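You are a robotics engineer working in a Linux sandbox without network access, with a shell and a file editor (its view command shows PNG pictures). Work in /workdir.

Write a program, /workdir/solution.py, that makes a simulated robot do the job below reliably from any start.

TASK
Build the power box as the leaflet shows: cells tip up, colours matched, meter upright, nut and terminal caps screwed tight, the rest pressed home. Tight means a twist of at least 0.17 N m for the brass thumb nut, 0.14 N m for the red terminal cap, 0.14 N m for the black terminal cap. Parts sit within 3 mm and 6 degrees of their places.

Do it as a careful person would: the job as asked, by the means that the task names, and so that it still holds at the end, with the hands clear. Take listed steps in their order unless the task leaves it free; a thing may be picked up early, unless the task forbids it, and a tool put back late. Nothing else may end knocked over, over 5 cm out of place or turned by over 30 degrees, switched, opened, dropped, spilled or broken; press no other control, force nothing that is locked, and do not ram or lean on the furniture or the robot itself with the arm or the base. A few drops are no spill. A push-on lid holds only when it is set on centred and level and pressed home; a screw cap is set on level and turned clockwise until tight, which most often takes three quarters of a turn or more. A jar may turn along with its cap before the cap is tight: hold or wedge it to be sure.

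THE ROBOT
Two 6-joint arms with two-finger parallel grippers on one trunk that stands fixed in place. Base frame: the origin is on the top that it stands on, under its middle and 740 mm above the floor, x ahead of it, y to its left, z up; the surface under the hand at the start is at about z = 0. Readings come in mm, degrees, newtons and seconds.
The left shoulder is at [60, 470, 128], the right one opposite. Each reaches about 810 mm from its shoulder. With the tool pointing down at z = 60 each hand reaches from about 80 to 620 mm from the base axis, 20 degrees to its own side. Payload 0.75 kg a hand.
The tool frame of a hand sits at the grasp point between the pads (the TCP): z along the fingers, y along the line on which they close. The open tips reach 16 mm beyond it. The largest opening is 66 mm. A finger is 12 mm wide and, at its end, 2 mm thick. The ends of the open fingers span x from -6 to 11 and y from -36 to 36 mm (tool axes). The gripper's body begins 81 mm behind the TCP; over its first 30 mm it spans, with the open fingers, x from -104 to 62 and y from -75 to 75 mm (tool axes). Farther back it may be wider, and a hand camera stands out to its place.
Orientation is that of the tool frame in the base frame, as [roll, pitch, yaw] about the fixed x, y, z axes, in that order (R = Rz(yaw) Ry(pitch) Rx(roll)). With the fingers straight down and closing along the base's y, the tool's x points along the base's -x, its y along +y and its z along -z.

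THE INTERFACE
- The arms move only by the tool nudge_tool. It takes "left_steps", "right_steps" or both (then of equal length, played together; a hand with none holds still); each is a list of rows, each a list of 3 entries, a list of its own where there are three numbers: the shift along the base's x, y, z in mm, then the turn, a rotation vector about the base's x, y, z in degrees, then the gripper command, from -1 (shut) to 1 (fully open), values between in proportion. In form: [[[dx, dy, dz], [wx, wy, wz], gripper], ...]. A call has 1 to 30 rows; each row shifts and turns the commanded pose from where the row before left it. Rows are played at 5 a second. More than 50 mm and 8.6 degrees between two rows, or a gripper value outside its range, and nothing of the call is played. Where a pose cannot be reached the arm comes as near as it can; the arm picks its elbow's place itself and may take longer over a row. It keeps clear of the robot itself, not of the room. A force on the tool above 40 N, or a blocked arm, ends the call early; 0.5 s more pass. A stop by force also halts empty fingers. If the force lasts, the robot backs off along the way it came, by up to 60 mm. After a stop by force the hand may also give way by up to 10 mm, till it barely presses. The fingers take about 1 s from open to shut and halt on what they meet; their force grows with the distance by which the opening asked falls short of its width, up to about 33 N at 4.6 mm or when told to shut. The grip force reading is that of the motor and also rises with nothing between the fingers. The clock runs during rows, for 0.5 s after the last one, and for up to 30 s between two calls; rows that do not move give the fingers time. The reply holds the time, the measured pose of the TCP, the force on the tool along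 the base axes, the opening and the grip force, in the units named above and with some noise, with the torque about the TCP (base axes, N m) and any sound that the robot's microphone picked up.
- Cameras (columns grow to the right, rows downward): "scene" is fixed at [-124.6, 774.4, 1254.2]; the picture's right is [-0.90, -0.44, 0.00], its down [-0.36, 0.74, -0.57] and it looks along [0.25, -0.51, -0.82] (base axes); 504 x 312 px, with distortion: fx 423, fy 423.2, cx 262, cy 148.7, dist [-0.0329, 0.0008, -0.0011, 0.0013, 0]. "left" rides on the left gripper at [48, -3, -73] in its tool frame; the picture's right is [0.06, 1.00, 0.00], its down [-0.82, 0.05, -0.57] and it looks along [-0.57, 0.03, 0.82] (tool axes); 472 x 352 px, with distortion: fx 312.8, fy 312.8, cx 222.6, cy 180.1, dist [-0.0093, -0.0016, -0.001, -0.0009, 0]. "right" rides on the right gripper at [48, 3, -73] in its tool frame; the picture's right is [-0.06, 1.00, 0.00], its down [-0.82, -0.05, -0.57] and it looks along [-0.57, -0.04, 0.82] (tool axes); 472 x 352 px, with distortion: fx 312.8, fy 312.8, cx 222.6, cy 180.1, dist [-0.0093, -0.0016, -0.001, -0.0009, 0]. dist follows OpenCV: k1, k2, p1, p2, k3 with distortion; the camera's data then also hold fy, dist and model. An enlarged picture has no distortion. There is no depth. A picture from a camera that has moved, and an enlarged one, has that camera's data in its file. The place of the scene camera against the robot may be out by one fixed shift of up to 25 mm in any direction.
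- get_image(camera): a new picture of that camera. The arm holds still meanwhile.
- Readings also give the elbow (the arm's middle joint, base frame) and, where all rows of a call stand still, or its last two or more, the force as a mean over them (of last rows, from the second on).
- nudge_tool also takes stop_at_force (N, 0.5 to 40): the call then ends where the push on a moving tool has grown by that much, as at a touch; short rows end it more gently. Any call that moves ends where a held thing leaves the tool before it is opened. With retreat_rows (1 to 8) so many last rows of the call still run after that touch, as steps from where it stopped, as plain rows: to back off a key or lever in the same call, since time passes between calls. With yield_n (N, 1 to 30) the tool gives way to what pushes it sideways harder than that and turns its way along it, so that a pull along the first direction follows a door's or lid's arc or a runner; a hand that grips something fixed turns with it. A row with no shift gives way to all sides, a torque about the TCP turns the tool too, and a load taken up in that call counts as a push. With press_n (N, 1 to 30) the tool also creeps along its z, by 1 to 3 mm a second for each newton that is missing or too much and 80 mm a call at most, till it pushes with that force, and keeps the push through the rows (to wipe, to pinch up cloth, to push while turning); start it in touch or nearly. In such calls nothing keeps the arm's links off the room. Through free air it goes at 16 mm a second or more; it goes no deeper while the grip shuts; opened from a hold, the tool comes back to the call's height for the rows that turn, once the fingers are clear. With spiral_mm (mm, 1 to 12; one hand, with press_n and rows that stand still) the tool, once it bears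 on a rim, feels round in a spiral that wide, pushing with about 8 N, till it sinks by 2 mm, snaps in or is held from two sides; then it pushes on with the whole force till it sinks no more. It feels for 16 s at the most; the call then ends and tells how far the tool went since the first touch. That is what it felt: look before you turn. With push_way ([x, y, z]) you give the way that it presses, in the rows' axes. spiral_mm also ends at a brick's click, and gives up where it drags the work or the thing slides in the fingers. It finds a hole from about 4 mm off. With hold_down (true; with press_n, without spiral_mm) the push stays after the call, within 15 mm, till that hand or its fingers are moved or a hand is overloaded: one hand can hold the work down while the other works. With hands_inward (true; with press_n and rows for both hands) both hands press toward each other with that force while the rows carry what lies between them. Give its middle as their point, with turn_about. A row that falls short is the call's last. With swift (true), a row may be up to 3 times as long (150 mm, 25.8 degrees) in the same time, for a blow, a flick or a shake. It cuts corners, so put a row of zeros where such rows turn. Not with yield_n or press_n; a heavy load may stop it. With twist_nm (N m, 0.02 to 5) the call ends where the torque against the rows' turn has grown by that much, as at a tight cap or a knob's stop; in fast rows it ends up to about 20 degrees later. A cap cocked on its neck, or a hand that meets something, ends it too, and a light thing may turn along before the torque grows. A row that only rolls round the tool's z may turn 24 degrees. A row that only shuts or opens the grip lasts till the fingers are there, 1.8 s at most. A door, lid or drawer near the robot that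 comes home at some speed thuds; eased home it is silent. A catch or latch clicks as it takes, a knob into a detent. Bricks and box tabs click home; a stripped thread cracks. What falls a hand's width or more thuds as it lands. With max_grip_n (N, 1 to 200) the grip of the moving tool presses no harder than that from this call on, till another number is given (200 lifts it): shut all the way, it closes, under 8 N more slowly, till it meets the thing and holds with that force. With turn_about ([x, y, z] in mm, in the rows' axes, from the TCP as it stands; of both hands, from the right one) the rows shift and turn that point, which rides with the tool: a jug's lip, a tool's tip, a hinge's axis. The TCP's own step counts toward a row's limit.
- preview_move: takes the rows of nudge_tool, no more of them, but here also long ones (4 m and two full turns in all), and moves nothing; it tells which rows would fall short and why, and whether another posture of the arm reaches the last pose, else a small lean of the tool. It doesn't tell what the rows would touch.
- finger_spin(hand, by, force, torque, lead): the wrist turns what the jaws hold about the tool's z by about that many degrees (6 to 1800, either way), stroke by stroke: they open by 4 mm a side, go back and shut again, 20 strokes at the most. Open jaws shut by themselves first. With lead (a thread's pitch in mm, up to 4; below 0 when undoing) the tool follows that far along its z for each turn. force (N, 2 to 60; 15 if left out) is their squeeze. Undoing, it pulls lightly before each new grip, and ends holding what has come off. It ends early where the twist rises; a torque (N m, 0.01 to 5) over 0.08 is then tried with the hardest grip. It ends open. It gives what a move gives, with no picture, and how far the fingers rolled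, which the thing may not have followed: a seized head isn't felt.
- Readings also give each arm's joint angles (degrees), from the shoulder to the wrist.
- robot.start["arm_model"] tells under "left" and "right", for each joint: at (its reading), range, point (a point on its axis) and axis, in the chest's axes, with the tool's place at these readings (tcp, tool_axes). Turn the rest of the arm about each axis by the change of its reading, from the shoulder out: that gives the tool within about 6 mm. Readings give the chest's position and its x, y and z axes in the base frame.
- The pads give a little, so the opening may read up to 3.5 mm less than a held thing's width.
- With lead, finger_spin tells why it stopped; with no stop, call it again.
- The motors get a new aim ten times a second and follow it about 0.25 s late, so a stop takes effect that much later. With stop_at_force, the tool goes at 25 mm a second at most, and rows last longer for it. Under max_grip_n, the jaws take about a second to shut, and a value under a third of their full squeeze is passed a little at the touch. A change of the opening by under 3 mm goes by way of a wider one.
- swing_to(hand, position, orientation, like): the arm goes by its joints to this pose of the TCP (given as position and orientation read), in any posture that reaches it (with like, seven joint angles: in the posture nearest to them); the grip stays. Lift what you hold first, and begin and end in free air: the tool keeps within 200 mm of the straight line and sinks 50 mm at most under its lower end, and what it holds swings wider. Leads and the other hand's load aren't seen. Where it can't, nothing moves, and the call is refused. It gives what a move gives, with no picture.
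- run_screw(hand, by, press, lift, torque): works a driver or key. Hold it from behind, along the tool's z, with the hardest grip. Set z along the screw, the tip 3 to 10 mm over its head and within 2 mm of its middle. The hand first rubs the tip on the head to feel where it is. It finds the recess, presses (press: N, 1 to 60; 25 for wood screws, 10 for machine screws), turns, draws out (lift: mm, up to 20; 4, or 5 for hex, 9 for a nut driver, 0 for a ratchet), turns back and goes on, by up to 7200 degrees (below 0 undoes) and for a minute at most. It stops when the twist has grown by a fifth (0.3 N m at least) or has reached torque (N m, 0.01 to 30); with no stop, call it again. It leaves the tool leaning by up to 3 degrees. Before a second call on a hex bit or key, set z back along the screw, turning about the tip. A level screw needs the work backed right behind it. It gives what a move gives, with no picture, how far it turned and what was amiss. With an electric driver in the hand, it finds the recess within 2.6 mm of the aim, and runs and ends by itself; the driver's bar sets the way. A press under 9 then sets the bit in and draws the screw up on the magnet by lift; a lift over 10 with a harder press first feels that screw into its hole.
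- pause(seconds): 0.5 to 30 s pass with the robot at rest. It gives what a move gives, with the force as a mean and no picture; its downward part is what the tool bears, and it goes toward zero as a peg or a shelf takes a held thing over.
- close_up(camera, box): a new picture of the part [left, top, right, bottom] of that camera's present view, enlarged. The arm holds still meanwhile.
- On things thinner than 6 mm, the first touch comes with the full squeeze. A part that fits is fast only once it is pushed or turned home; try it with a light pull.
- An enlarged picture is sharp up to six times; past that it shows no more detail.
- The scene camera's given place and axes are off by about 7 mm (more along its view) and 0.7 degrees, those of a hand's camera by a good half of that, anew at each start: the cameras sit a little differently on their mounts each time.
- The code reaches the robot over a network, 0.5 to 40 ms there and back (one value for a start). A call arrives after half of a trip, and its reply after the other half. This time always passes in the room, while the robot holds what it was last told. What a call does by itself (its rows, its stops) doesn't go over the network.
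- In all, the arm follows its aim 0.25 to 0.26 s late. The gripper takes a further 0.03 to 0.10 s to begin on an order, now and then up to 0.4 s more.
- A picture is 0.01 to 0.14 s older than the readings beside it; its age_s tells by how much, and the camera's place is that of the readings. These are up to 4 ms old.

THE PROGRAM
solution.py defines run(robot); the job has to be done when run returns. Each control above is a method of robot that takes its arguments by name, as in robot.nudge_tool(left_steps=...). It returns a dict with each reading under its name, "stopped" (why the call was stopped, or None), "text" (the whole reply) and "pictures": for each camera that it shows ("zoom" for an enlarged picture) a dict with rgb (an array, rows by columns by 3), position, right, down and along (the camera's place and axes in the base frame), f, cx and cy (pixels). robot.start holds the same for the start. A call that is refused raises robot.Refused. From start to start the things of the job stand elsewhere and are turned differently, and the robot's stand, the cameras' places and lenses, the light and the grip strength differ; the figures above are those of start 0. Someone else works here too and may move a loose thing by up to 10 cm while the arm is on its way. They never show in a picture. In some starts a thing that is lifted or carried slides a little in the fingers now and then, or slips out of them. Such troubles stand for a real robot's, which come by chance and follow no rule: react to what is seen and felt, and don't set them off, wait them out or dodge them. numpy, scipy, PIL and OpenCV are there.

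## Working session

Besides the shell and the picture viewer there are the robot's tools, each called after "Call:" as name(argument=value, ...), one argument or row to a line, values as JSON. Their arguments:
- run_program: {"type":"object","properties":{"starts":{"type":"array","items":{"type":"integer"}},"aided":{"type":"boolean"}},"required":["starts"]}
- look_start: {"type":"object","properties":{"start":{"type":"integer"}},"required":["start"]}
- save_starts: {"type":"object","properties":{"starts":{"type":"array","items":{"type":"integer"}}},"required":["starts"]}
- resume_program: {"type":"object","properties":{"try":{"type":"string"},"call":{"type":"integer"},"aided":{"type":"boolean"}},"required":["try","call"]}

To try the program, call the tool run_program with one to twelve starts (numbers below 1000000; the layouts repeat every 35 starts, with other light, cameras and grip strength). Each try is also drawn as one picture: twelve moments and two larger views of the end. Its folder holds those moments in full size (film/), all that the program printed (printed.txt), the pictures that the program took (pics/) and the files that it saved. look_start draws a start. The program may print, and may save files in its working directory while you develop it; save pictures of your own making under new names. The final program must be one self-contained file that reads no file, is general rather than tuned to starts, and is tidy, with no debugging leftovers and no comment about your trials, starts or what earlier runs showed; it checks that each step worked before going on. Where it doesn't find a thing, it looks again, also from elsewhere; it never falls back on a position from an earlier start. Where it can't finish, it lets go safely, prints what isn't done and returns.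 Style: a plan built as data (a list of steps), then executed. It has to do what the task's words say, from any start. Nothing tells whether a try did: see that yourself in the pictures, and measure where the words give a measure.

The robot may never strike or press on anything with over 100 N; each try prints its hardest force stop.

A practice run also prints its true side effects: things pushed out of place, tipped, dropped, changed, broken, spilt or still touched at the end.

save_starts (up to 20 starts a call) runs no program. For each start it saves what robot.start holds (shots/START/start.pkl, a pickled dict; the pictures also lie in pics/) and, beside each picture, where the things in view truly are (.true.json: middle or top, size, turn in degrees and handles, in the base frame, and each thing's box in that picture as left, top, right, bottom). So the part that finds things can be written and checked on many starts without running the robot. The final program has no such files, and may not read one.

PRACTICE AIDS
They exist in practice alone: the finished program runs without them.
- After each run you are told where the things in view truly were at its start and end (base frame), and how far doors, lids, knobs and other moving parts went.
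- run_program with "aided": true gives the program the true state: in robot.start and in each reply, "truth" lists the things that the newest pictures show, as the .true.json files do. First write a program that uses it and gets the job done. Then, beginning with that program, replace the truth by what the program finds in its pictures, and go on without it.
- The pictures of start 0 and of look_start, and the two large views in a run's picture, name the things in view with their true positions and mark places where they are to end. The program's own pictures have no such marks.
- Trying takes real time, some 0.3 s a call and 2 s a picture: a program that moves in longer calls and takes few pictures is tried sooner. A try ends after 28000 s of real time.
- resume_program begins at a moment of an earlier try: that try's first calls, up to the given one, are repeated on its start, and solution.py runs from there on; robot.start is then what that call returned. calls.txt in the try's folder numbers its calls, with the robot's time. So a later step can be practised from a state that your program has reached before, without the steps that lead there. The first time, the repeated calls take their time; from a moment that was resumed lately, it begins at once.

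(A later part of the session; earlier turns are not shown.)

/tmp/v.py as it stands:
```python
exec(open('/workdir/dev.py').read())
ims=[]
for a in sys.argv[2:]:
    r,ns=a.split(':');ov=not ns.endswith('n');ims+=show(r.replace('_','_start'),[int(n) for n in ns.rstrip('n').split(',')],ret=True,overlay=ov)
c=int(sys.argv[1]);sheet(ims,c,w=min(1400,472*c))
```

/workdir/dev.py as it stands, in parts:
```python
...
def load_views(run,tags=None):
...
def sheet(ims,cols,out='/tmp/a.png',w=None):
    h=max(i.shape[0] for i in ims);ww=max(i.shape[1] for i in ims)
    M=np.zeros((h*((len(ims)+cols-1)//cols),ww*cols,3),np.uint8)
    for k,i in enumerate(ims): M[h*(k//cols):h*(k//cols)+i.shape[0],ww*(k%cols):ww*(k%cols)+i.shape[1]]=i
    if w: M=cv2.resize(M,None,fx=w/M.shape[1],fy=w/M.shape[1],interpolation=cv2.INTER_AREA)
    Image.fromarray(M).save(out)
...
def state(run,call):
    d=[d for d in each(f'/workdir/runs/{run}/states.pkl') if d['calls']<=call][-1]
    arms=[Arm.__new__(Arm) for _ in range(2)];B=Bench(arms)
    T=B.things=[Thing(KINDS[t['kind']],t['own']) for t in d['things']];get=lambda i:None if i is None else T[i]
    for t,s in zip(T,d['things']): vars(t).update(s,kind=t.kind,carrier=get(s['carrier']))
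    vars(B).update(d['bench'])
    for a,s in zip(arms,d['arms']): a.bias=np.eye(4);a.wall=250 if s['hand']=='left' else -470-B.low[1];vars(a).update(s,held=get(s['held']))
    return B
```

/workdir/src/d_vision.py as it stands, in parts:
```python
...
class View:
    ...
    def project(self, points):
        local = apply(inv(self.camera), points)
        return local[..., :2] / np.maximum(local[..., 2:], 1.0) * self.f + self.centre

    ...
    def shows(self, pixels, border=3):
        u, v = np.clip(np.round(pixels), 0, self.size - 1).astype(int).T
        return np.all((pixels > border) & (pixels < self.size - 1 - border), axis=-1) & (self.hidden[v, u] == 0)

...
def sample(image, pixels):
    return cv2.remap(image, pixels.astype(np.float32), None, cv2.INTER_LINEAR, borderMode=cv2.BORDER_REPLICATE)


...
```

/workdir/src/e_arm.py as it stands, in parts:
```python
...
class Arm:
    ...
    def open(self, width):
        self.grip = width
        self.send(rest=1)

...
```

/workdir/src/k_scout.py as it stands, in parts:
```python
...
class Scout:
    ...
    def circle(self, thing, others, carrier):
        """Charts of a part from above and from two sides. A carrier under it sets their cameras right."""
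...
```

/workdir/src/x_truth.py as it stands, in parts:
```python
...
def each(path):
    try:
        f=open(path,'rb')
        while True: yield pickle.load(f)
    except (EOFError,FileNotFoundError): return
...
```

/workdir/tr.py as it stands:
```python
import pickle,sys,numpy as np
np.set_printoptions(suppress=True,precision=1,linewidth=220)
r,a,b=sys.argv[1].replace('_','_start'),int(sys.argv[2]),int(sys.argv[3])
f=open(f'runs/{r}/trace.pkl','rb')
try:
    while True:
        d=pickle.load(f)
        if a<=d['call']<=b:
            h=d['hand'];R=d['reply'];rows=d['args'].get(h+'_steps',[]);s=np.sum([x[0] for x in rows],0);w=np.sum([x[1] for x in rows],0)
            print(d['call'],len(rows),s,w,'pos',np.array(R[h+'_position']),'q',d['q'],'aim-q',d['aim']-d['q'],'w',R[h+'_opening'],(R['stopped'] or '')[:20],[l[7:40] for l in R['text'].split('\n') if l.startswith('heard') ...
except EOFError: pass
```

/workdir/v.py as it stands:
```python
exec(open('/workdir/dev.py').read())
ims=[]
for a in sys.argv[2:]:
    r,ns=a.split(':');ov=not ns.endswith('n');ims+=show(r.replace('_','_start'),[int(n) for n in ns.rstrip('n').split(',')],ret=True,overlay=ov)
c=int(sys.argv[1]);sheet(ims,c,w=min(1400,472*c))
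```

```bash
cd /workdir && Q=1 W=220 X='travel|survey' ./rng 027_19 646 800 | head -60; echo; Q=1 W=260 X='survey' ./rng 027_21 633 720 | head -50
```

```text
646 ===== 13 charger
653 STUDY charger view 281 0.56 1.0 known 0.6 best charger 0.56 [ 0.55 0.67 -0.05 -1.53 -0.5 -0.32] [480.1 -146.7 8.4 | -102.5 89.5 76.5]
653 route charger 125 [('right', '[452.7 -139.1 17.1 | -179.9 -26.5 -91.1]', '[122.5 -104.3 40.3 | 180.0 63.0 -30.0]'), ('right', '[102.6 -121.5 51.5 | 180.0 -54.0 60.0]', '[324.3 -79.6 71.8 | 179.8 36.1 -177.2]')]
653 route charger 125 [('right', '[452.7 -139.1 17.1 | -179.9 -26.5 -91.1]', '[122.5 -104.3 40.3 | 180.0 63.0 -30.0]'), ('right', '[102.6 -121.5 51.5 | 180.0 -54.0 60.0]', '[324.3 -79.6 71.8 | 179.8 36.1 -177.2]')]
653 route charger 108 [('right', '[452.2 -164.7 18.6 | -179.9 36.5 -90.9]', '[109.8 -109.0 51.5 | 180.0 -54.0 60.0]'), ('right', '[136.5 -112.4 51.5 | 180.0 -54.0 150.0]', '[324.3 -79.6 71.8 | 179.8 36.1 -177.2]')]
653 route charger 125 [('right', '[452.7 -139.1 17.1 | -179.9 -26.5 -91.1]', '[122.5 -104.3 40.3 | 180.0 63.0 -30.0]'), ('right', '[102.6 -121.5 51.5 | 180.0 -54.0 60.0]', '[324.3 -79.6 71.8 | 179.8 36.1 -177.2]')]
655 locate charger view 284 0.57 1.0 known 0.63 best charger 0.63 [ 0.92 0.64 -0.38 -0.07 0.91 -0.2 ] [481.0 -146.2 7.6 | -26.5 89.1 152.3]
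659 between view 285 0.58 1.0 [-0.73 -0.9 -1.67 -0.53 0.19 0.3 ]
660 gripped 54.1 of 55
663 gauge view 286 0.64 [-0.33 -0.21 -0.37 -0.06 -0.17 -0.25]
668 sink 12.36 left 11.6 bearing 19.67
668 put [130.8 -72.4 42.0 | 90.2 1.3 -30.6] [128.8 -76.2 33.1 | 90.0 0.0 -30.0]
670 route charger 59 [('right', '[104.6 -117.7 51.5 | 180.0 -54.0 60.0]', '[324.3 -79.6 71.8 | 179.8 36.1 -177.2]')]
672 locate charger view 287 0.11 1.0 known 0.63 best charger 0.17 [ 2.08 7.57 -0.11 0.18 -1.49 -3.56] [134.3 -65.7 33.4 | 90.9 -1.2 -33.6]
672 TROUBLE the charger is not where it was seen
682 STUDY charger view 290 0.55 1.0 known 0.53 best charger 0.55 [ 3.02 -0.74 -0.21 0.56 1.4 0.06] [78.1 -54.9 6.9 | -26.9 89.3 -126.7]
682 route charger 108 [('right', '[91.7 -85.0 17.5 | 179.2 36.3 -10.3]', '[94.8 -124.0 51.5 | 180.0 -54.0 60.0]'), ('right', '[121.5 -127.4 51.5 | 180.0 -54.0 150.0]', '[324.3 -79.6 71.8 | 179.8 36.1 -177.2]')]
685 locate charger view 293 0.54 1.0 known 0.63 best charger 0.6 [-1.81 0.59 -0.15 -0.09 -0.58 0.43] [76.1 -54.3 6.7 | 22.6 89.3 -76.8]
689 between view 294 0.48 0.99 [ 0.47 0.18 -0.23 0.06 0.05 0.03]
690 gripped 54.1 of 55
693 gauge view 295 0.82 [ 0.5 -0.17 -0.04 -0.06 0.33 -0.12]
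696 sink 11.53 left 10.35 bearing 16.86
696 put [74.7 -99.1 40.6 | 89.7 -1.3 61.2] [76.2 -101.2 33.1 | 90.0 0.0 60.0]
698 route charger 59 [('right', '[120.1 -125.3 51.5 | 180.0 -54.0 150.0]', '[324.3 -79.6 71.8 | 179.8 36.1 -177.2]')]
701 locate charger view 296 0.28 0.93 known 0.63 best charger 0.34 [ -3.67 -12.75 0.01 -4.53 2.56 -4.46] [72.2 -110.1 33.0 | 89.7 5.2 55.5]
701 TROUBLE the charger is not where it was seen
717 STUDY charger view 304 0.56 1.0 known 0.51 best charger 0.56 [0.16 0.47 0.36 0.09 0.36 0.09] [54.5 -129.1 7.8 | 63.1 89.0 27.3]
717 route charger 108 [('right', '[65.9 -160.3 18.1 | -179.4 36.9 -125.5]', '[124.0 -105.2 51.5 | -180.0 -54.0 150.0]'), ('right', '[102.6 -121.5 51.5 | 180.0 -54.0 60.0]', '[324.3 -79.6 71.8 | 179.8 36.1 -177.2]')]
719 locate charger view 307 0.51 1.0 known 0.63 best charger 0.57 [ 0.55 1.01 -0.98 0.25 -0.69 0.34] [55.0 -128.3 6.6 | 60.0 88.2 24.6]
723 between view 308 0.44 0.98 [ 0.8 1.8 -0.35 -0.44 -0.57 -0.36]
724 gripped 54.1 of 55
727 gauge view 309 0.89 [-0. 0.5 0.12 0.31 0.33 -0. ]
730 sink 9.74 left 3.88 bearing 7.79
730 put [129.8 -74.3 34.2 | 90.3 0.1 -29.8] [128.8 -76.2 33.1 | 90.0 0.0 -30.0]
732 route charger 62 [('right', '[105.1 -117.1 41.6 | 180.0 54.0 -120.0]', '[334.2 -79.1 68.9 | -179.8 -36.1 2.8]')]
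734 locate charger view 310 0.11 0.94 known 0.63 best charger 0.17 [ 2.28 -6.23 1.44 -0.27 0.64 -10.43] [136.2 -83.5 34.3 | 89.4 0.4 -40.4]
734 TROUBLE the charger is not where it was seen
753 STUDY charger view 320 0.53 1.0 known 0.57 best charger 0.54 [ 8.1 -3.62 -1.03 1.29 1.98 -0.18] [92.7 -46.2 7.4 | -63.4 89.0 -173.6]
753 route charger 108 [('right', '[100.7 -78.3 17.7 | 179.4 36.9 -20.6]', '[109.8 -109.0 51.5 | 180.0 -54.0 60.0]'), ('right', '[136.5 -112.4 51.5 | 180.0 -54.0 150.0]', '[324.3 -79.6 71.8 | 179.8 36.1 -177.2]')]
753 route charger 107 [('right', '[100.7 -78.3 17.7 | 179.4 36.9 -20.6]', '[175.0 -209.6 51.5 | 180.0 -54.0 -90.0]'), ('right', '[150.1 -220.0 51.5 | 180.0 -54.0 -0.0]', '[324.3 -79.6 71.8 | 179.8 36.1 -177.2]')]
755 locate charger view 323 0.51 1.0 known 0.63 best charger 0.57 [-1.15 0.84 -0.65 -0.63 -0.99 0.14] [91.5 -45.3 6.6 | 21.4 89.3 -88.7]
758 between view 324 0.47 0.99 [-0.29 0.21 -0.18 0.07 0.07 0.03]
759 gripped 54.1 of 55
762 gauge view 325 0.87 [-0.42 -0.25 -0.08 -0.06 0.33 -0.37]
765 sink 11.56 left 10.08 bearing 17.3
765 put [90.0 -85.1 40.1 | 89.1 -1.6 61.5] [91.2 -86.2 33.1 | 90.0 0.0 60.0]
767 route charger 62 [('right', '[132.8 -109.8 41.6 | 180.0 54.0 -30.0]', '[334.2 -79.1 68.9 | -179.8 -36.1 2.8]')]
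769 locate charger view 326 0.13 0.92 known 0.63 best charger 0.19 [-4.27 -8.66 -0.5 0.51 0.43 -2.71] [86.4 -92.6 32.9 | 90.6 -0.2 57.3]
769 TROUBLE the charger is not where it was seen
780 STUDY charger view 330 0.56 1.0 known 0.53 best charger 0.56 [ 2.97 2.61 -0.53 0.25 1.04 -0.02] [73.1 -102.4 7.0 | -145.6 89.0 155.8]
780 route charger 107 [('right', '[71.8 -135.5 17.2 | 179.0 35.4 -149.2]', '[109.0 -135.2 51.5 | -180.0 -54.0 150.0]'), ('right', '[87.6 -151.5 51.5 | 180.0 -54.0 60.0]', '[324.3 -79.6 71.8 | 179.8 36.1 -177.2]')]
782 locate charger view 333 0.53 1.0 known 0.63 best charger 0.59 [ 1.5 0.41 0.44 -0.94 -1.32 0.21] [74.5 -102.0 6.7 | 4.5 89.4 -53.9]
793 between view 334 0.48 0.98 [ 0.74 1.25 -0.66 -0.02 -0.78 -0.24]
794 gripped 54.1 of 55
797 gauge view 335 0.92 [-0.42 0.37 0.13 0.19 0.33 0.37]
800 sink 10.08 left 0.57 bearing 0.11
800 put [113.0 -106.0 30.5 | 89.7 -0.0 -29.9] [113.8 -106.2 33.1 | 90.0 0.0 -30.0]

633 ===== 13 charger
633 travel right [ 70.05 14.16 72.19 17.03 70.23 127.72] level 0 0 slack 9.52
635 travel right [ 36.62 -16.46 124.47 49.16 41.87 160.34] level 0 0 slack 12.0
637 travel right [ 52.28 33.39 51.96 33.9 84.06 147.26] level 0 0 slack 12.0
639 STUDY charger view 253 0.58 1.0 known 0.56 best charger 0.58 [ 1.96 0.75 -0.04 -0.39 0.81 0.1 ] [172.9 42.3 7.4 | -75.4 88.8 -129.6]
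639 route charger 108 [('right', '[174.2 9.4 18.2 | -179.6 34.9 -144.0]', '[195.2 -34.0 51.5 | -180.0 -54.0 120.0]'), ('right', '[168.5 -37.4 51.5 | 180.0 -54.0 30.0]', '[348.1 -52.1 72.5 | 179.9 35.8 173.9]')]
639 travel right [ 92.2 19.9 106.28 -51.8 40.97 84.5 ] level 70 0 slack 0.72
641 locate charger view 256 0.54 1.0 known 0.63 best charger 0.6 [ 0.73 1.08 -0.3 0.4 -0.18 -0.4 ] [173.8 43.5 7.2 | -84.7 89.3 -139.3]
644 between view 257 0.46 0.98 [ 0.09 0.32 -0.15 0.04 -0.54 -0.17]
645 gripped 53.9 of 55
645 travel right [ 56.3 17.5 115.69 67.35 50.16 60.28] level 100 0 slack 12.0
648 gauge view 258 0.93 [ 0.08 0.25 -0.04 0.06 0.17 0. ]
651 sink 9.26 left 2.55 bearing 6.49
651 put [213.9 -12.2 32.7 | 90.1 -0.0 -59.6] [213.8 -11.2 33.1 | 90.0 0.0 -60.0]
653 route charger 60 [('right', '[168.6 -38.3 51.5 | 180.0 -54.0 30.0]', '[348.1 -52.1 72.5 | 179.9 35.8 173.9]')]
653 travel right [102.61 13.87 121.82 -81.38 51.77 -56.91] level 230 40 slack -0.11
656 locate charger view 259 0.56 1.0 known 0.63 best charger 0.62 [-1.3 -0.33 -0.85 -0.02 0.17 0.41] [212.5 -12.3 32.2 | 89.8 0.1 -59.6]
658 TROUBLE the right arm was stopped: out of reach
659 travel right [ 78.89 -8.15 110.45 -30.39 43.66 -121.36] level 0 0 slack 4.94
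661 travel right [ 43.57 3.23 95.4 17.98 63.7 -150.77] level 0 0 slack 12.0
663 travel right [ 59.29 -15.3 111.01 -0.45 76.86 -43.38] level 0 0 slack 12.0
665 STUDY charger view 260 0.43 1.0 known 0.63 best charger 0.43 [-0.22 -0.46 0.89 0.38 0.08 -0.15] [212.3 -12.8 33.1 | 90.0 0.4 -59.7]
665 route charger 63 [('right', '[169.7 -37.8 41.6 | 179.3 54.0 -150.3]', '[358.0 -53.1 69.5 | -179.9 -35.8 -6.1]')]
665 travel right [103.53 13.83 122.81 -81.68 51.77 124.74] level 100 0 slack 3.75
667 locate charger view 263 0.32 0.72 known 0.63 best charger 0.38 [ 1.1 0.82 -1.02 0.01 -0.66 0.57] [213.3 -11.8 32.4 | 90.5 0.1 -59.2]
667 TROUBLE the charger is not where it was seen
668 travel right [ 56.42 4.84 57.08 26.51 100.68 120.78] level 190 0 slack 0.1
672 travel right [ 35.3 16.77 64.64 45.91 102.54 103.93] level 0 0 slack 12.0
676 travel right [ 67.78 7.59 56.01 24.71 109.17 74.06] level 0 0 slack 12.0
679 travel right [52.13 -4.54 76.59 37.99 96.2 74.77] level 0 0 slack 12.0
684 travel right [ 34.07 -11.74 77.49 37.17 115.4 83.81] level 0 0 slack 12.0
689 travel right [ 66.32 16.64 41.39 17.31 92.53 140.53] level 0 0 slack 12.0
693 travel right [ 63.66 12.33 81.61 25.53 76.49 102. ] level 0 0 slack 12.0
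695 travel right [ 54.17 -17.11 115.21 37.88 72.25 47.38] level 0 0 slack 12.0
697 travel right [ 43.59 13.27 81.94 15.03 105.98 -45.38] level 0 0 slack 12.0
699 STUDY charger view 283 0.5 1.0 known 0.61 best charger 0.5 [-0.44 1.78 0.19 1.9 -0.18 0.17] [212.1 -13.0 32.6 | 89.9 0.3 -59.2]
699 route charger 72 [('right', '[167.2 -39.8 51.2 | -179.6 -53.9 30.4]', '[348.1 -52.1 72.5 | 179.9 35.8 173.9]')]
699 travel right [102.64 13.29 122.74 -82. 51. -56.49] level 70 0 slack 1.89
701 locate charger view 286 0.54 0.96 known 0.63 best charger 0.6 [ 0.61 0.66 -1.04 -0.31 0.05 -0.26] [212.8 -12.5 31.5 | 89.7 0.0 -59.5]
703 TROUBLE the right arm was stopped: out of reach
704 travel right [ 78.85 -8.14 110.56 -30.44 43.56 -121.3 ] level 0 0 slack 3.67
706 travel right [ 43.52 3.23 95.51 18.01 63.59 -150.83] level 0 0 slack 12.0
708 travel right [ 59.24 -15.3 111.13 -0.45 76.75 -43.4 ] level 0 0 slack 12.0
710 STUDY charger view 287 0.44 1.0 known 0.63 best charger 0.44 [-0.5 -0.05 0.79 0.39 -0.07 -0.33] [212.4 -12.7 32.4 | 89.9 0.3 -59.8]
710 route charger 75 [('right', '[170.9 -36.8 42.0 | 179.5 44.9 -150.2]', '[356.9 -53.0 68.1 | -179.9 -44.8 -6.1]')]
710 travel right [ 99.32 11.27 118.9 -67.86 47.41 108.47] level 100 0 slack 3.53
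712 locate charger view 290 0.33 0.87 known 0.63 best charger 0.39 [ 0.97 0.34 0.14 0.04 -0.69 0.32] [213.3 -12.2 32.8 | 90.5 0.0 -59.5]
716 between view 291 0.34 0.63 [ 0.05 0.07 0.36 0.28 -0.56 0.09]
717 gripped 14.9 of 16
717 travel right [ 72.68 22.53 82.71 -54.72 69.29 -88.93] level 70 0 slack 12.0
```

```bash
cd /workdir && W=240 ./rng 027_19 660 672; W=240 ./rng 027_19 690 698;  W=400 ./rng 027_21 656 659; W=400 ./rng 027_13 1115 1124
```

```text
660 > r{1} [ 453.72 -139.28 16.39] F [-2.8 -2.7 2.9] M [0.06, 0.17, -0.08] w 54.1 32.9 
660 gripped 54.1 of 55
660 travel right [ 51.17 20.59 120.29 66.72 77.31 -141.57] level 100 0 slack 8.58
661 > r{30} [ 124.41 -105.48 74.81] F [2.5 2.1 3.4] M [-0.04, 0.14, 0.28] w 54.1 32.9 
662 > r{2} [ 124.58 -105.43 64.04] F [3.1 2. 3.7] M [-0.03, 0.17, 0.29] w 54.1 33.1 
663 gauge view 286 0.64 [-0.33 -0.21 -0.37 -0.06 -0.17 -0.25]
664 > r{3} [ 124.46 -104.6 49.17] F [ 1.4 -0.2 7.4] M [-0.13, 0.01, 0.11] w 54.1 32.9 
668 sink 12.36 left 11.6 bearing 19.67
668 put [130.8 -72.4 42.0 | 90.2 1.3 -30.6] [128.8 -76.2 33.1 | 90.0 0.0 -30.0]
669 > r{1} [ 124.15 -104.22 37.18] F [-1.3 -2.3 3.8] M [0.1, 0.32, 0.03] w 66.0 0.1 
670 > r{4} [ 155.36 -121.94 54.15] F [-1.9 -0.1 -8. ] M [0.02, -0.19, -0.23] w 66.0 0.0 
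670 route charger 59 [('right', '[104.6 -117.7 51.5 | 180.0 -54.0 60.0]', '[324.3 -79.6 71.8 | 179.8 36.1 -177.2]')]
670 travel right [105.37 -8.94 152.5 -99.91 38.82 -48.43] level 130 0 slack 5.11
671 > r{26} [ 89.09 -145.49 74.74] F [0.9 3. 4.5] M [-0.14, 0.27, 0.06] w 27.9 0.0 
672 locate charger view 287 0.11 1.0 known 0.63 best charger 0.17 [ 2.08 7.57 -0.11 0.18 -1.49 -3.56] [134.3 -65.7 33.4 | 90.9 -1.2 -33.6]
672 TROUBLE the charger is not where it was seen
690 > r{1} [ 89.63 -84.63 18.33] F [-1. -2.1 2.6] M [0.04, -0.08, 0.01] w 54.1 32.8 
690 gripped 54.1 of 55
690 travel right [ 102.34 -5.92 148.87 -102.27 37.05 -48.62] level 100 0 slack 12.0
691 > r{30} [ 94.54 -124.69 115.34] F [-0.7 2.2 3.5] M [0.0, -0.13, -0.3] w 54.1 32.4 
692 > r{3} [ 94.16 -124.4 76.41] F [0.3 2.5 5.7] M [-0.11, 0.25, 0.0] w 54.1 32.3 
693 gauge view 295 0.82 [ 0.5 -0.17 -0.04 -0.06 0.33 -0.12]
694 > r{3} [ 93.8 -123.83 59.93] F [1. 1.6 6.1] M [-0.18, 0.24, 0.04] w 54.1 32.8 
696 sink 11.53 left 10.35 bearing 16.86
696 put [74.7 -99.1 40.6 | 89.7 -1.3 61.2] [76.2 -101.2 33.1 | 90.0 0.0 60.0]
697 > r{1} [ 92.88 -125.45 49.97] F [-0.4 1.7 4.1] M [0.17, -0.21, -0.04] w 66.0 0.1 
698 > r{4} [ 76.56 -153.73 73.22] F [-1.6 10.6 -5.4] M [-0.09, 0.13, 0.26] w 66.0 0.0 
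698 route charger 59 [('right', '[120.1 -125.3 51.5 | 180.0 -54.0 150.0]', '[324.3 -79.6 71.8 | 179.8 36.1 -177.2]')]
698 travel right [ 46.99 13.1 122.49 56.01 75.65 43.72] level 130 0 slack 6.67
656 locate charger view 259 0.56 1.0 known 0.63 best charger 0.62 [-1.3 -0.33 -0.85 -0.02 0.17 0.41] [212.5 -12.3 32.2 | 89.8 0.1 -59.6]
657 > r{1} [137.81 -53.85 76.5 ] F [-3.1 9.6 -6.5] M [0.01, -0.28, -0.21] w 27.9 0.1 head pan, tilt: [3.5, 53.8]
658 > r{5} [155.51 -45.14 60.04] F [-0.1 -8.7 2.6] M [-0.02, -0.17, -0.35] w 27.9 0.0 right hand out of reach, approached as far as the arm can: row 4 (row 4: the arm would meet the robot's body; short by 11.0 mm and 0.0 degrees) / head pan, tilt: [3.5, 53.8]
658 TROUBLE the right arm was stopped: out of reach
659 > r{4} [132.41 -56.57 79.01] F [-0.8 9.4 -6.5] M [0.03, 0.2, 0.3] w 27.9 0.0 head pan, tilt: [3.5, 53.8]
659 travel right [ 78.89 -8.15 110.45 -30.39 43.66 -121.36] level 0 0 slack 4.94
1115 > l{1} [441.52 37.86 138.98] F [-4.1 3.6 0. ] M [0.53, 0.29, 0.15] w 22.6 33.3 
1115 twist 148.54 0.15 0.13
1116 > l{1} [442.33 37.87 138.58] F [-12.2 14.4 -0.1] M [0.05, -0.09, 0.13] w 22.4 33.1 
1116 twist 156.57 0.13 0.13
1117 > l{1} [443.34 38.35 138.07] F [-5.3 6. 0.4] M [0.16, 0.12, 0.1] w 22.4 33.0 
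1117 twist 164.34 0.1 0.17
1117 stroke 0 324.92 w 22.4 Mz 0.1 turned 0.9 [-2.43 -1.95 18.95]
1118 > l{1} [443.34 38.45 137.86] F [ 5.7 -5.6 3. ] M [0.12, 0.16, 0.01] w 32.3 0.0 
1119 > l{15} [441.92 36.37 142.29] F [-11.3 11.9 -4.4] M [-0.16, -0.29, 0.01] w 32.3 0.1 heard: snap
1120 sight view 380 0.58 241 [ 0.43 -0.32 0.22 -0.03 -0.02 -0.27] [399.1 -24.6 11.9 | -0.1 0.4 -103.9]
1121 TROUBLE the left arm was stopped: out of reach
1122 > l{2} [445.52 32.19 136.69] F [ 15.3 -17.6 2.1] M [0.24, 0.18, 0.05] w 32.3 0.1 
1122 travel left [ 0. -12. 95. -15. 90. 90.] level 160 0 slack 4.24
1123 > l{27} [376.52 414.65 284.05] F [10.2 -0.7 6.5] M [0.18, 0.32, -0.08] w 32.3 0.0 
1123 travel right [ 58.45 30.52 62.42 -16. 55.73 -149.72] level 190 0 slack 6.29
1124 > r{19} [416.96 18.46 177.79] F [4.3 5.7 4.8] M [-0.23, 0.26, -0.08] w 40.3 0.0 
```

```bash
cd /workdir && ./py v.py 3 027_19:286,287,295,296,309,325
```

```text
(no output)
```

View /tmp/a.png

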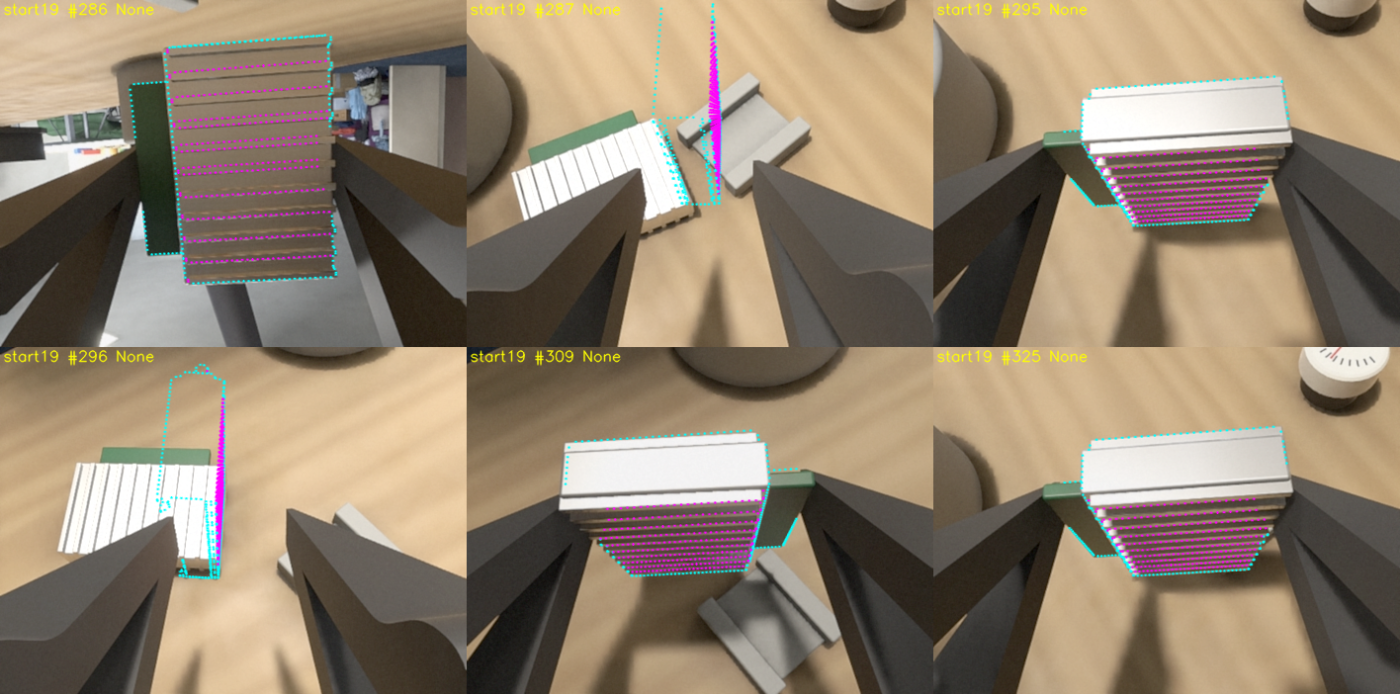

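```bash
cd /workdir && awk '$1>=693&&$1<=698' runs/027_start19/log.txt | cut -c1-230; ./py tr.py 027_19 693 698; grep -h " sink .*bearing" runs/027_start*/log.txt | awk '$8>12' | wc -l;  grep " put \[" runs/027_start*/log.txt | sed 's/runs.027_start//;s/log.txt//' | cut -c1-130
```

```text
 693  828.3   gauge view 295 0.82 [ 0.5  -0.17 -0.04 -0.06  0.33 -0.12]
 694  829.7       > nudge_ {'right_steps': 3} [  93.8  -123.83   59.93] F [1.  1.6 6.1] M [-0.18, 0.24, 0.04] w 54.1 32.8  
 694  829.7    settle [ 0.03  0.83  0.    1.61  0.41 -0.2 ]
 695  830.4       > nudge_ {'right_steps': 1} [  93.82 -125.03   59.75] F [-2.   6.2 -1.2] M [-0.16, 0.25, 0.02] w 54.1 32.6  
 695  830.4    settle [ 0.23  1.5   0.   -0.19 -0.4  -0.04]
 696  831.7       > nudge_ {'right_steps': 4} [  93.07 -123.     58.57] F [  2.3 -12.2  17.4] M [-0.16, -0.27, 0.07] w 54.0 32.9  
 696  831.7    sink 11.53 left 10.35 bearing 16.86
 696  831.7   put [74.7 -99.1 40.6 | 89.7 -1.3 61.2] [76.2 -101.2 33.1 | 90.0 0.0 60.0]
 697  832.6       > nudge_ {'right_steps': 1} [  92.88 -125.45   49.97] F [-0.4  1.7  4.1] M [0.17, -0.21, -0.04] w 66.0 0.1  
 698  833.9       > nudge_ {'right_steps': 4} [  76.56 -153.73   73.22] F [-1.6 10.6 -5.4] M [-0.09, 0.13, 0.26] w 66.0 0.0  
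 698  833.9 route charger 59 [('right', '[120.1 -125.3 51.5 | 180.0 -54.0 150.0]', '[324.3 -79.6 71.8 | 179.8 36.1 -177.2]')]
 698  833.9   travel right [ 46.99  13.1  122.49  56.01  75.65  43.72] level 130 0 slack 6.67
694 3 [ -1.    0.3 -17.4] [0.1 0.2 0.2] pos [ 104.2 -125.2   65.3] q [ 102.2   -2.2  149.4 -107.8   37.7  -41.9] aim-q [ 0.1  0.8  0.7 -1.   0.5  1.5] w 54.1  
695 1 [-0.3  0.1  4.4] [2.2 0.7 0.1] pos [ 103.9 -126.    65.5] q [ 102.2   -2.1  150.5 -111.9   38.6  -36.6] aim-q [ 0.1 -0.1  0.4  0.3  0.2 -0.5] w 54.1  
696 4 [ -0.   -0.7 -13.5] [-2.2 -0.2 -0. ] pos [ 103.1 -123.9   64.4] q [ 102.3   -1.4  150.2 -112.4   39.   -37.9] aim-q [-0.2  1.8  0.3  0.5 -0.4  1.3] w 54.0  
697 1 [0 0 0] [0 0 0] pos [ 102.9 -126.2   55.8] q [ 102.3   -0.1  150.3 -112.1   38.6  -36.6] aim-q [-0.1  0.6  0.2  0.3 -0.  -0. ] w 66.0  
698 4 [-16.5 -28.8  27. ] [ 0.3 -0.   0. ] pos [  87.3 -155.6   77.9] q [108.9  -9.6 153.7 -97.9  40.3 -47.6] aim-q [ 0.2 -0.4  0.2  0.9  0.3 -0.8] w 66.0  
5
12/: 508  548.1   put [203.9 123.2 6.6 | -40.3 89.3 109.7] [203.1 123.8 9.0 | -150.0 90.0 0.0]
12/: 834  965.4   put [168.2 107.6 6.5 | -63.5 89.6 146.1] [168.8 108.8 8.0 | 150.0 90.0 0.0]
12/: 852  994.6   put [103.7 -134.7 31.7 | 89.6 -0.3 30.8] [101.2 -136.2 33.1 | 90.0 0.0 30.0]
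13/: 491  565.8   put [204.5 -113.1 -1.9 | -0.0 0.3 60.2] [205.0 -115.0 0.0 | 0.0 0.0 60.0]
13/: 573  676.5   put [204.6 -113.2 -2.4 | 0.4 -0.4 59.5] [205.0 -115.0 0.0 | 0.0 0.0 60.0]
13/: 606  735.7   put [207.2 -117.4 -1.1 | 0.1 0.3 59.8] [205.0 -115.0 0.0 | 0.0 0.0 60.0]
13/: 656  807.7   put [203.1 -112.6 -0.7 | 0.9 -0.1 60.1] [205.0 -115.0 0.0 | 0.0 0.0 60.0]
13/: 770  951.5   put [91.9 -114.5 33.6 | 89.9 -0.0 59.8] [91.2 -116.2 33.1 | 90.0 0.0 60.0]
14/: 121  121.0   put [176.2 -56.2 1.1 | 0.2 0.1 -0.1] [175.0 -55.0 0.0 | 0.0 0.0 0.0]
14/: 203  202.2   put [175.1 -56.2 -0.9 | 0.1 -0.1 -0.2] [175.0 -55.0 0.0 | 0.0 0.0 0.0]
14/: 700  747.8   put [190.7 4.6 -1.2 | 0.2 -0.1 0.3] [190.0 5.0 0.0 | 0.0 0.0 0.0]
14/: 759  847.4   put [99.4 242.7 30.9 | 90.7 -0.0 -0.1] [100.0 242.5 33.1 | 90.0 0.0 0.0]
15/: 631  693.3   put [185.2 271.5 37.3 | 89.7 0.2 -60.0] [183.8 273.8 33.1 | 90.0 0.0 -60.0]
16/: 662  726.7   put [169.8 224.9 32.8 | 89.9 0.1 -59.9] [168.8 228.8 33.1 | 90.0 0.0 -60.0]
17/: 725  819.9   put [363.4 -369.1 31.3 | 89.4 -0.1 -120.0] [363.8 -368.8 33.1 | 90.0 0.0 -120.0]
18/: 544  497.9   put [383.5 412.5 -0.3 | -0.2 0.4 53.8] [383.1 412.0 0.1 | -0.4 0.1 53.6]
18/: 834  843.6   put [130.5 63.7 -0.3 | 0.2 -0.0 -0.0] [130.0 65.0 0.0 | 0.0 0.0 0.0]
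18/: 929  976.1   put [75.7 -143.2 34.0 | 89.5 0.2 60.4] [76.2 -146.2 33.1 | 90.0 0.0 60.0]
19/: 668  759.1   put [130.8 -72.4 42.0 | 90.2 1.3 -30.6] [128.8 -76.2 33.1 | 90.0 0.0 -30.0]
19/: 696  831.7   put [74.7 -99.1 40.6 | 89.7 -1.3 61.2] [76.2 -101.2 33.1 | 90.0 0.0 60.0]
19/: 730  911.3   put [129.8 -74.3 34.2 | 90.3 0.1 -29.8] [128.8 -76.2 33.1 | 90.0 0.0 -30.0]
19/: 765  984.0   put [90.0 -85.1 40.1 | 89.1 -1.6 61.5] [91.2 -86.2 33.1 | 90.0 0.0 60.0]
19/: 800 1062.4   put [113.0 -106.0 30.5 | 89.7 -0.0 -29.9] [113.8 -106.2 33.1 | 90.0 0.0 -30.0]
20/: 332  377.2   put [116.2 80.6 10.0 | 129.3 89.7 -110.3] [116.2 81.9 9.0 | -120.0 90.0 0.0]
20/: 662  787.6   put [122.0 -37.7 14.5 | -160.2 89.5 139.8] [121.0 -39.4 12.5 | 60.0 90.0 0.0]
21/: 597  655.2   put [169.5 230.5 12.4 | -147.1 89.9 92.5] [169.0 230.6 12.5 | 120.0 90.0 0.0]
21/: 651  753.2   put [213.9 -12.2 32.7 | 90.1 -0.0 -59.6] [213.8 -11.2 33.1 | 90.0 0.0 -60.0]
22/: 649  713.5   put [130.8 19.3 -0.5 | 0.1 -0.0 0.0] [130.0 20.0 0.0 | 0.0 0.0 0.0]
22/: 705  816.2   put [162.2 -194.8 31.4 | 89.6 0.8 30.1] [161.2 -196.2 33.1 | 90.0 0.0 30.0]
23/: 638  710.3   put [170.8 225.5 31.7 | 89.8 0.3 -60.0] [168.8 228.8 33.1 | 90.0 0.0 -60.0]
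```

```bash
cd /workdir && cat maps.py; sed -n 1,120p src/j_find.py; sed -n 1,30p src/k_scout.py
```

```text
exec(open('/workdir/dev.py').read());sheet([np.load(f) for f in sorted(glob.glob('/tmp/map*.npy'))],4,w=1600)
# ---------------------------------------------------------------- finding things in pictures

def among(*colours):
    """A table that tells of each paint whether it is one of these."""
    return np.isin(np.arange(UNSEEN + 1), [PAINTS.index(colour) for colour in colours])


def paint_credits():
    """By paint expected (last row: just outside a thing) and paint seen: the credit won and the credit at stake."""
    won, stake = np.eye(UNSEEN + 2, UNSEEN + 1), np.ones((UNSEEN + 2, UNSEEN + 1))
    for expected, seen, credit in ((GREEN, OLIVE, 0.9), (BLACK, WHITE, 0.6), (WHITE, BLACK, 0.4), (WHITE, CARD, 0.5),
                                   (RED, ORANGE, 0.3), (ORANGE, RED, 0.3), (ORANGE, YELLOW, 0.3), (YELLOW, ORANGE, 0.4),
                                   (BLUE, BLACK, 0.6), (GREEN, BLACK, 0.4), (OLIVE, BLACK, 0.4), (CARD, WOOD, 0.3),
                                   (GREEN, CARD, 0.4)):
        won[PAINTS.index(expected), PAINTS.index(seen)] = credit
    stake[:PAINTS.index(BLACK), PAINTS.index(WHITE)] = 0.3  # glints and lettering
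    stake[-1] = 0.6 * ~GROUND
    won[UNSEEN], stake[UNSEEN] = 0.5 * among(*NEUTRAL), 0.5  # bare metal
    stake[:, UNSEEN] = 0
    return won, stake


GROUND = among(WOOD, CARD)
SHADES = {GREY: (), BLACK: (BLUE,), None: (), OLIVE: (OLIVE, GREEN), ORANGE: (ORANGE, RED)}
CREDIT, STAKE = paint_credits()
FACE = square(0, 32, 0.5)
Patch = namedtuple("Patch", "colours pixel area cut")
Match = namedtuple("Match", "T score share")


def white_balance(views):
    """The gains that give the table top, which fills most of the views, its own colour."""
    rgb = np.concatenate([view.smooth[::5, ::5][view.hidden[::5, ::5] == 0] for view in views])
    light, hue = tone(rgb)[:, 0], tone(rgb)[:, 1:]
    wood = (hue > [0.12, 0.26]).all(1) & (light > 4)
    for width in (0.12, 0.07):
        wood = (norm(hue - np.median(hue[wood], 0)) < width) & (light > 4)
    return WOOD / np.median(rgb[wood & (light >= np.percentile(light[wood], 40))], 0)


def grown(mask, pixels):
    return cv2.dilate(mask.astype(np.uint8), cv2.getStructuringElement(cv2.MORPH_ELLIPSE, (2 * pixels + 1,) * 2)) > 0


class Chart:
    """A view sorted by paint, from which the things that are known get struck."""

    def __init__(self, view, known=()):
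        self.view, self.eye = view, view.camera[:3, 3]
        self.paints = np.where(view.hidden, UNSEEN, paint(view.smooth * view.arm.gains)).astype(np.uint8)
        self.fringe = grown(np.pad(view.hidden[1:-1, 1:-1], 1, constant_values=1), 3)
        for shape, T in known:
            self.strike(shape, T)

    def at(self, pixels):
        return cv2.remap(self.paints, pixels.astype(np.float32), None, cv2.INTER_NEAREST, borderValue=UNSEEN)

    def strike(self, shape, T):
        """Blanks a thing out; of one so large that a part may lie on it, only the paints that may be its own."""
        corners = self.view.project(apply(T, shape.corners))
        (left, top), (right, bottom) = np.clip([corners.min(0) - 9, corners.max(0) + 9], 0, self.view.size).astype(int)
        part = self.paints[top:bottom, left:right]
        if not part.size:
            return
        rays = self.view.rays(np.dstack(np.meshgrid(range(left, right, 2), range(top, bottom, 2))) + 0.5)
        depth, hit, _ = shape.cast(apply(inv(T), self.eye), rays.reshape(-1, 3) @ T[:3, :3])
        for colour in {prism.colour for prism in shape.prisms} - {CARD}:
            covered = np.isfinite(depth) & np.array([prism.colour == colour for prism in shape.prisms])[hit]
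            covered = cv2.resize(covered.reshape(rays.shape[:2]).astype(np.uint8), part.shape[::-1])
            own = among(*NEUTRAL, *SHADES.get(colour, PAINTS) if shape.radius > 45 else PAINTS)
            part[grown(covered, int(1.5 + 2 * self.view.scale(T[:3, 3]))) & own[part]] = UNSEEN

    def patches(self, colours):
        """Each patch of these colours: its middle pixel, its area in square mm, and whether the view cuts it."""
        mask = cv2.erode(among(*colours)[self.paints].astype(np.uint8), np.ones((2, 2)))
        bridge = int(1 + 3 * self.view.scale(self.view.on_level(self.view.size / 2, 20)))
        v, u = np.nonzero(mask)
        owner = cv2.connectedComponents(grown(mask, bridge).astype(np.uint8))[1][v, u] - 1
        counts = np.bincount(owner)
        middles = np.column_stack([np.bincount(owner, u), np.bincount(owner, v)]) / counts[:, None] - 0.5
        return [Patch(colours, pixel, count / self.view.scale(self.view.on_level(pixel, 20)) ** 2, cut > 0.03 * count)
                for pixel, count, cut in zip(middles, counts, np.bincount(owner, self.fringe[v, u]))]

    def match(self, shape, T, reach, patch=None):
        """Slides a body by up to reach mm to where its paints agree best, after laying its marks on a patch.
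        Gives the pose, the agreement from 0 to 1, and the share of the body that is in view."""
        view, middle = self.view, apply(T, shape.middle)
        scale, centre = view.scale(middle), view.project(middle)
        stride = max(1.0, shape.radius * scale / 17)
        half, slack = int(1.2 * shape.radius * scale / stride) + 5, int(reach * scale / stride) + 1
        if not np.all(np.abs(centre - view.size / 2) < view.size / 2 + half * stride / 2):
            return Match(T, 0.0, 0.0)
        grid = square(centre, half, stride)
        depth, colour, _ = render([(shape, T)], self.eye, view.rays(grid.reshape(-1, 2)))
        inside, expected = np.isfinite(depth).reshape(grid.shape[:2]), paint(colour).reshape(grid.shape[:2])
        expected[grown(inside, 5) & ~grown(inside, 1)] = UNSEEN + 1
        marked = among(*patch.colours)[np.minimum(expected, UNSEEN)] if patch else inside
        if not marked.any():
            return Match(T, 0.0, 0.0)
        centre = centre + patch.pixel - grid[marked].mean(0) if patch else centre
        counted = expected != UNSEEN
        seen = np.lib.stride_tricks.sliding_window_view(self.at(square(centre, half + slack, stride)), inside.shape)
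        pairs = expected[counted].astype(np.intp) * (UNSEEN + 1) + seen[:, :, counted]
        scores = CREDIT.take(pairs).sum(-1) / (STAKE.take(pairs).sum(-1) + 0.1 * inside.sum())
        row, column = np.unravel_index(scores.argmax(), scores.shape)
        place = view.on_level(centre + (np.array([column, row]) - slack) * stride, middle[2])
        return Match(shift(*(place - middle)) @ T, 1.1 * scores.max(), np.mean(seen[row, column][inside] != UNSEEN))


def guesses(charts, kind, patch, floors):
    """The poses of a part whose paints best explain a patch of the first chart, each with what speaks against it beforehand."""
    matches = []
    for (rank, R), floor in itertools.product(enumerate(kind.rests), floors):
        place = charts[0].view.on_level(patch.pixel, apply(kind.resting(R, 0, 0, floor), kind.shape.middle)[2])
        doubt = 0.03 * rank + 0.02 * floors.index(floor) * (len(charts) == 1)
        for yaw in range(0, kind.period if abs(R[2, 2]) > 0.5 else 360, 10 if kind.shape.radius > 45 else 15):
            match = charts[0].match(kind.shape, kind.resting(rz(yaw) @ R, *place[:2], floor), kind.shape.radius / 5, patch)
            score = np.mean([match.score] + [chart.match(kind.shape, match.T, 4).score for chart in charts[1:]])
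            matches.append(((rank, floor, yaw // 60), (score - 2 * doubt, doubt, match.T)))
    best, rivals = dict(sorted(matches, key=lambda entry: entry[1][0])), Counter()
# ---------------------------------------------------------------- looking around

TABLE = np.array([(x, y, 15.0) for x in range(20, 631, 30) for y in range(-740, 561, 30)
                  if 130 < min(math.hypot(x - s[0], y - s[1]) for s in SHOULDER.values()) < 690 and math.hypot(x, y) > 70])
MAP_STEP = 8
MAP = np.moveaxis(np.mgrid[-80:780:MAP_STEP, -900:760:MAP_STEP, :1][..., 0], 0, -1).astype(float)
SMALL = [kind for kind in KINDS.values() if kind.shape.radius < 100]
SURE, LIKELY, PLAUSIBLE = 0.63, 0.5, 0.42


class Scout:
    """Keeps the bench's list of things up to date. Stock tells how many there are of each kind."""

    def __init__(self, bench, stock):
        self.bench, self.arms, self.stock = bench, bench.arms, stock
        self.outlooks = {arm: self.list_outlooks(arm) for arm in self.arms}
        self.refuted, self.searches = [], Counter()

    @staticmethod
    def list_outlooks(arm):
        """Joint positions to look from, the camera's place at each, and which cells of the table it sees well."""
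        points = itertools.product((120, 240, 360, 480), arm.side * np.arange(0, 661, 110), [0])
        q, cameras = map(np.concatenate, zip(*(arm.gazes(np.array(p), (400, 480), (-15, 5, 20)) for p in points)))
        lens, sees = copy.copy(arm.lens), []
        lens.hidden = grown(lens.hidden, 22)
        for lens.camera in cameras:
            rays = TABLE - lens.camera[:3, 3]
            sees.append(lens.shows(lens.project(TABLE), 25) & (unit(rays)[:, 2] < -0.74) & (TABLE[:, 1] * arm.side > -200))
        return q, cameras[:, :3, 3], np.array(sees)
```

```bash
cd /workdir && cat > mp.py <<'E'
exec(open('/workdir/dev.py').read())
ims=[]
for a in sys.argv[2:]:
    run=a.replace('_','_start');c0=next(each(f'runs/{run}/states.pkl'))['calls'];B=state(run,c0)
    V=[v for v in load_views(run,lambda d,n:d['call']<=c0) if v.f<450]
    X,Y=np.meshgrid(np.arange(620,-60,-2.),np.arange(600,-620,-2.),indexing='ij');P=np.dstack([X,Y,0*X])
    S=[]
    for v in V:
        px=v.project(P);im=sample(v.rgb,px).astype(np.float32);im[~v.shows(px.reshape(-1,2),2).reshape(X.shape)]=np.nan;S.append(im)
    im=np.nan_to_num(np.nanmedian(S,0)).astype(np.uint8).copy()
    pt=lambda p:(int((600-p[1])/2),int((620-p[0])/2))
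    for p in B.doubtful: cv2.circle(im,pt(p),0,(0,255,255),-1)
    for p in B.clutter: cv2.circle(im,pt(p),1,(255,0,0),-1)
    for t in B.things: cv2.circle(im,pt(t.middle),3,(0,255,0),1)
    cv2.putText(im,a,(3,14),0,.5,(255,255,0),1);ims.append(im)
sheet(ims,int(sys.argv[1]))
E
./py mp.py 3 027_19 027_22 027_12 027_13 027_14 027_15 027_16 027_17 027_18 2>&1 | tail -3; grep -n -A16 "^def paint\|^def tone\|^PAINTS" src/d_vision.py | head -60
```

```text
/workdir/mp.py:10: RuntimeWarning: All-NaN slice encountered
  im=np.nan_to_num(np.nanmedian(S,0)).astype(np.uint8).copy()
5:PAINTS = [BLUE, RED, YELLOW, ORANGE, GREEN, BLACK, OLIVE, WHITE, CARD, WOOD]
6-UNSEEN = len(PAINTS)
7-
8-
9:def tone(rgb):
10-    """Log brightness and two colour differences, the latter nearly free of shadows."""
11-    return np.log(np.asarray(rgb, np.float32) + 12) @ TONE_AXES.T
12-
13-
14:def paint(rgb):
15-    """Sorts white balanced colours by paint, as places in PAINTS."""
16-    light, red, warm = np.moveaxis(tone(rgb), -1, 0)
17-    rules = [warm < -0.1, (red > 0.36) & (warm < 1.08 * red), (warm > 0.6) & (warm > 2.3 * red) & (red > 0), red > 0.4,
18-             (red < -0.13) & (warm > 0.5 * red + 0.08), (light < 3.65) | (light + 2 * warm < 4.6) & (warm < 0.3),
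19-             (warm - 4 * red > 0.2) & (red < 0.03) & (warm > 0.18), warm < 0.17, (red < 0.125) | (warm < 0.26), light > 0]
20-    return np.select(rules, range(len(PAINTS)), UNSEEN).astype(np.uint8)
21-
22-
23-class View:
24-    """One picture without distortion, its camera's pose, and a mask of what the fingers hide."""
25-
26-    def __init__(self, picture, camera=None):
27-        self.rgb, self.f = np.ascontiguousarray(picture["rgb"]), picture["f"]
28-        self.centre = np.array([picture["cx"], picture["cy"]]) - PIXEL_ORIGIN
29-        self.size = np.array(self.rgb.shape[1::-1])
30-        u, _, v = np.linalg.svd(np.column_stack([picture[k] for k in ("right", "down", "along")]))
```

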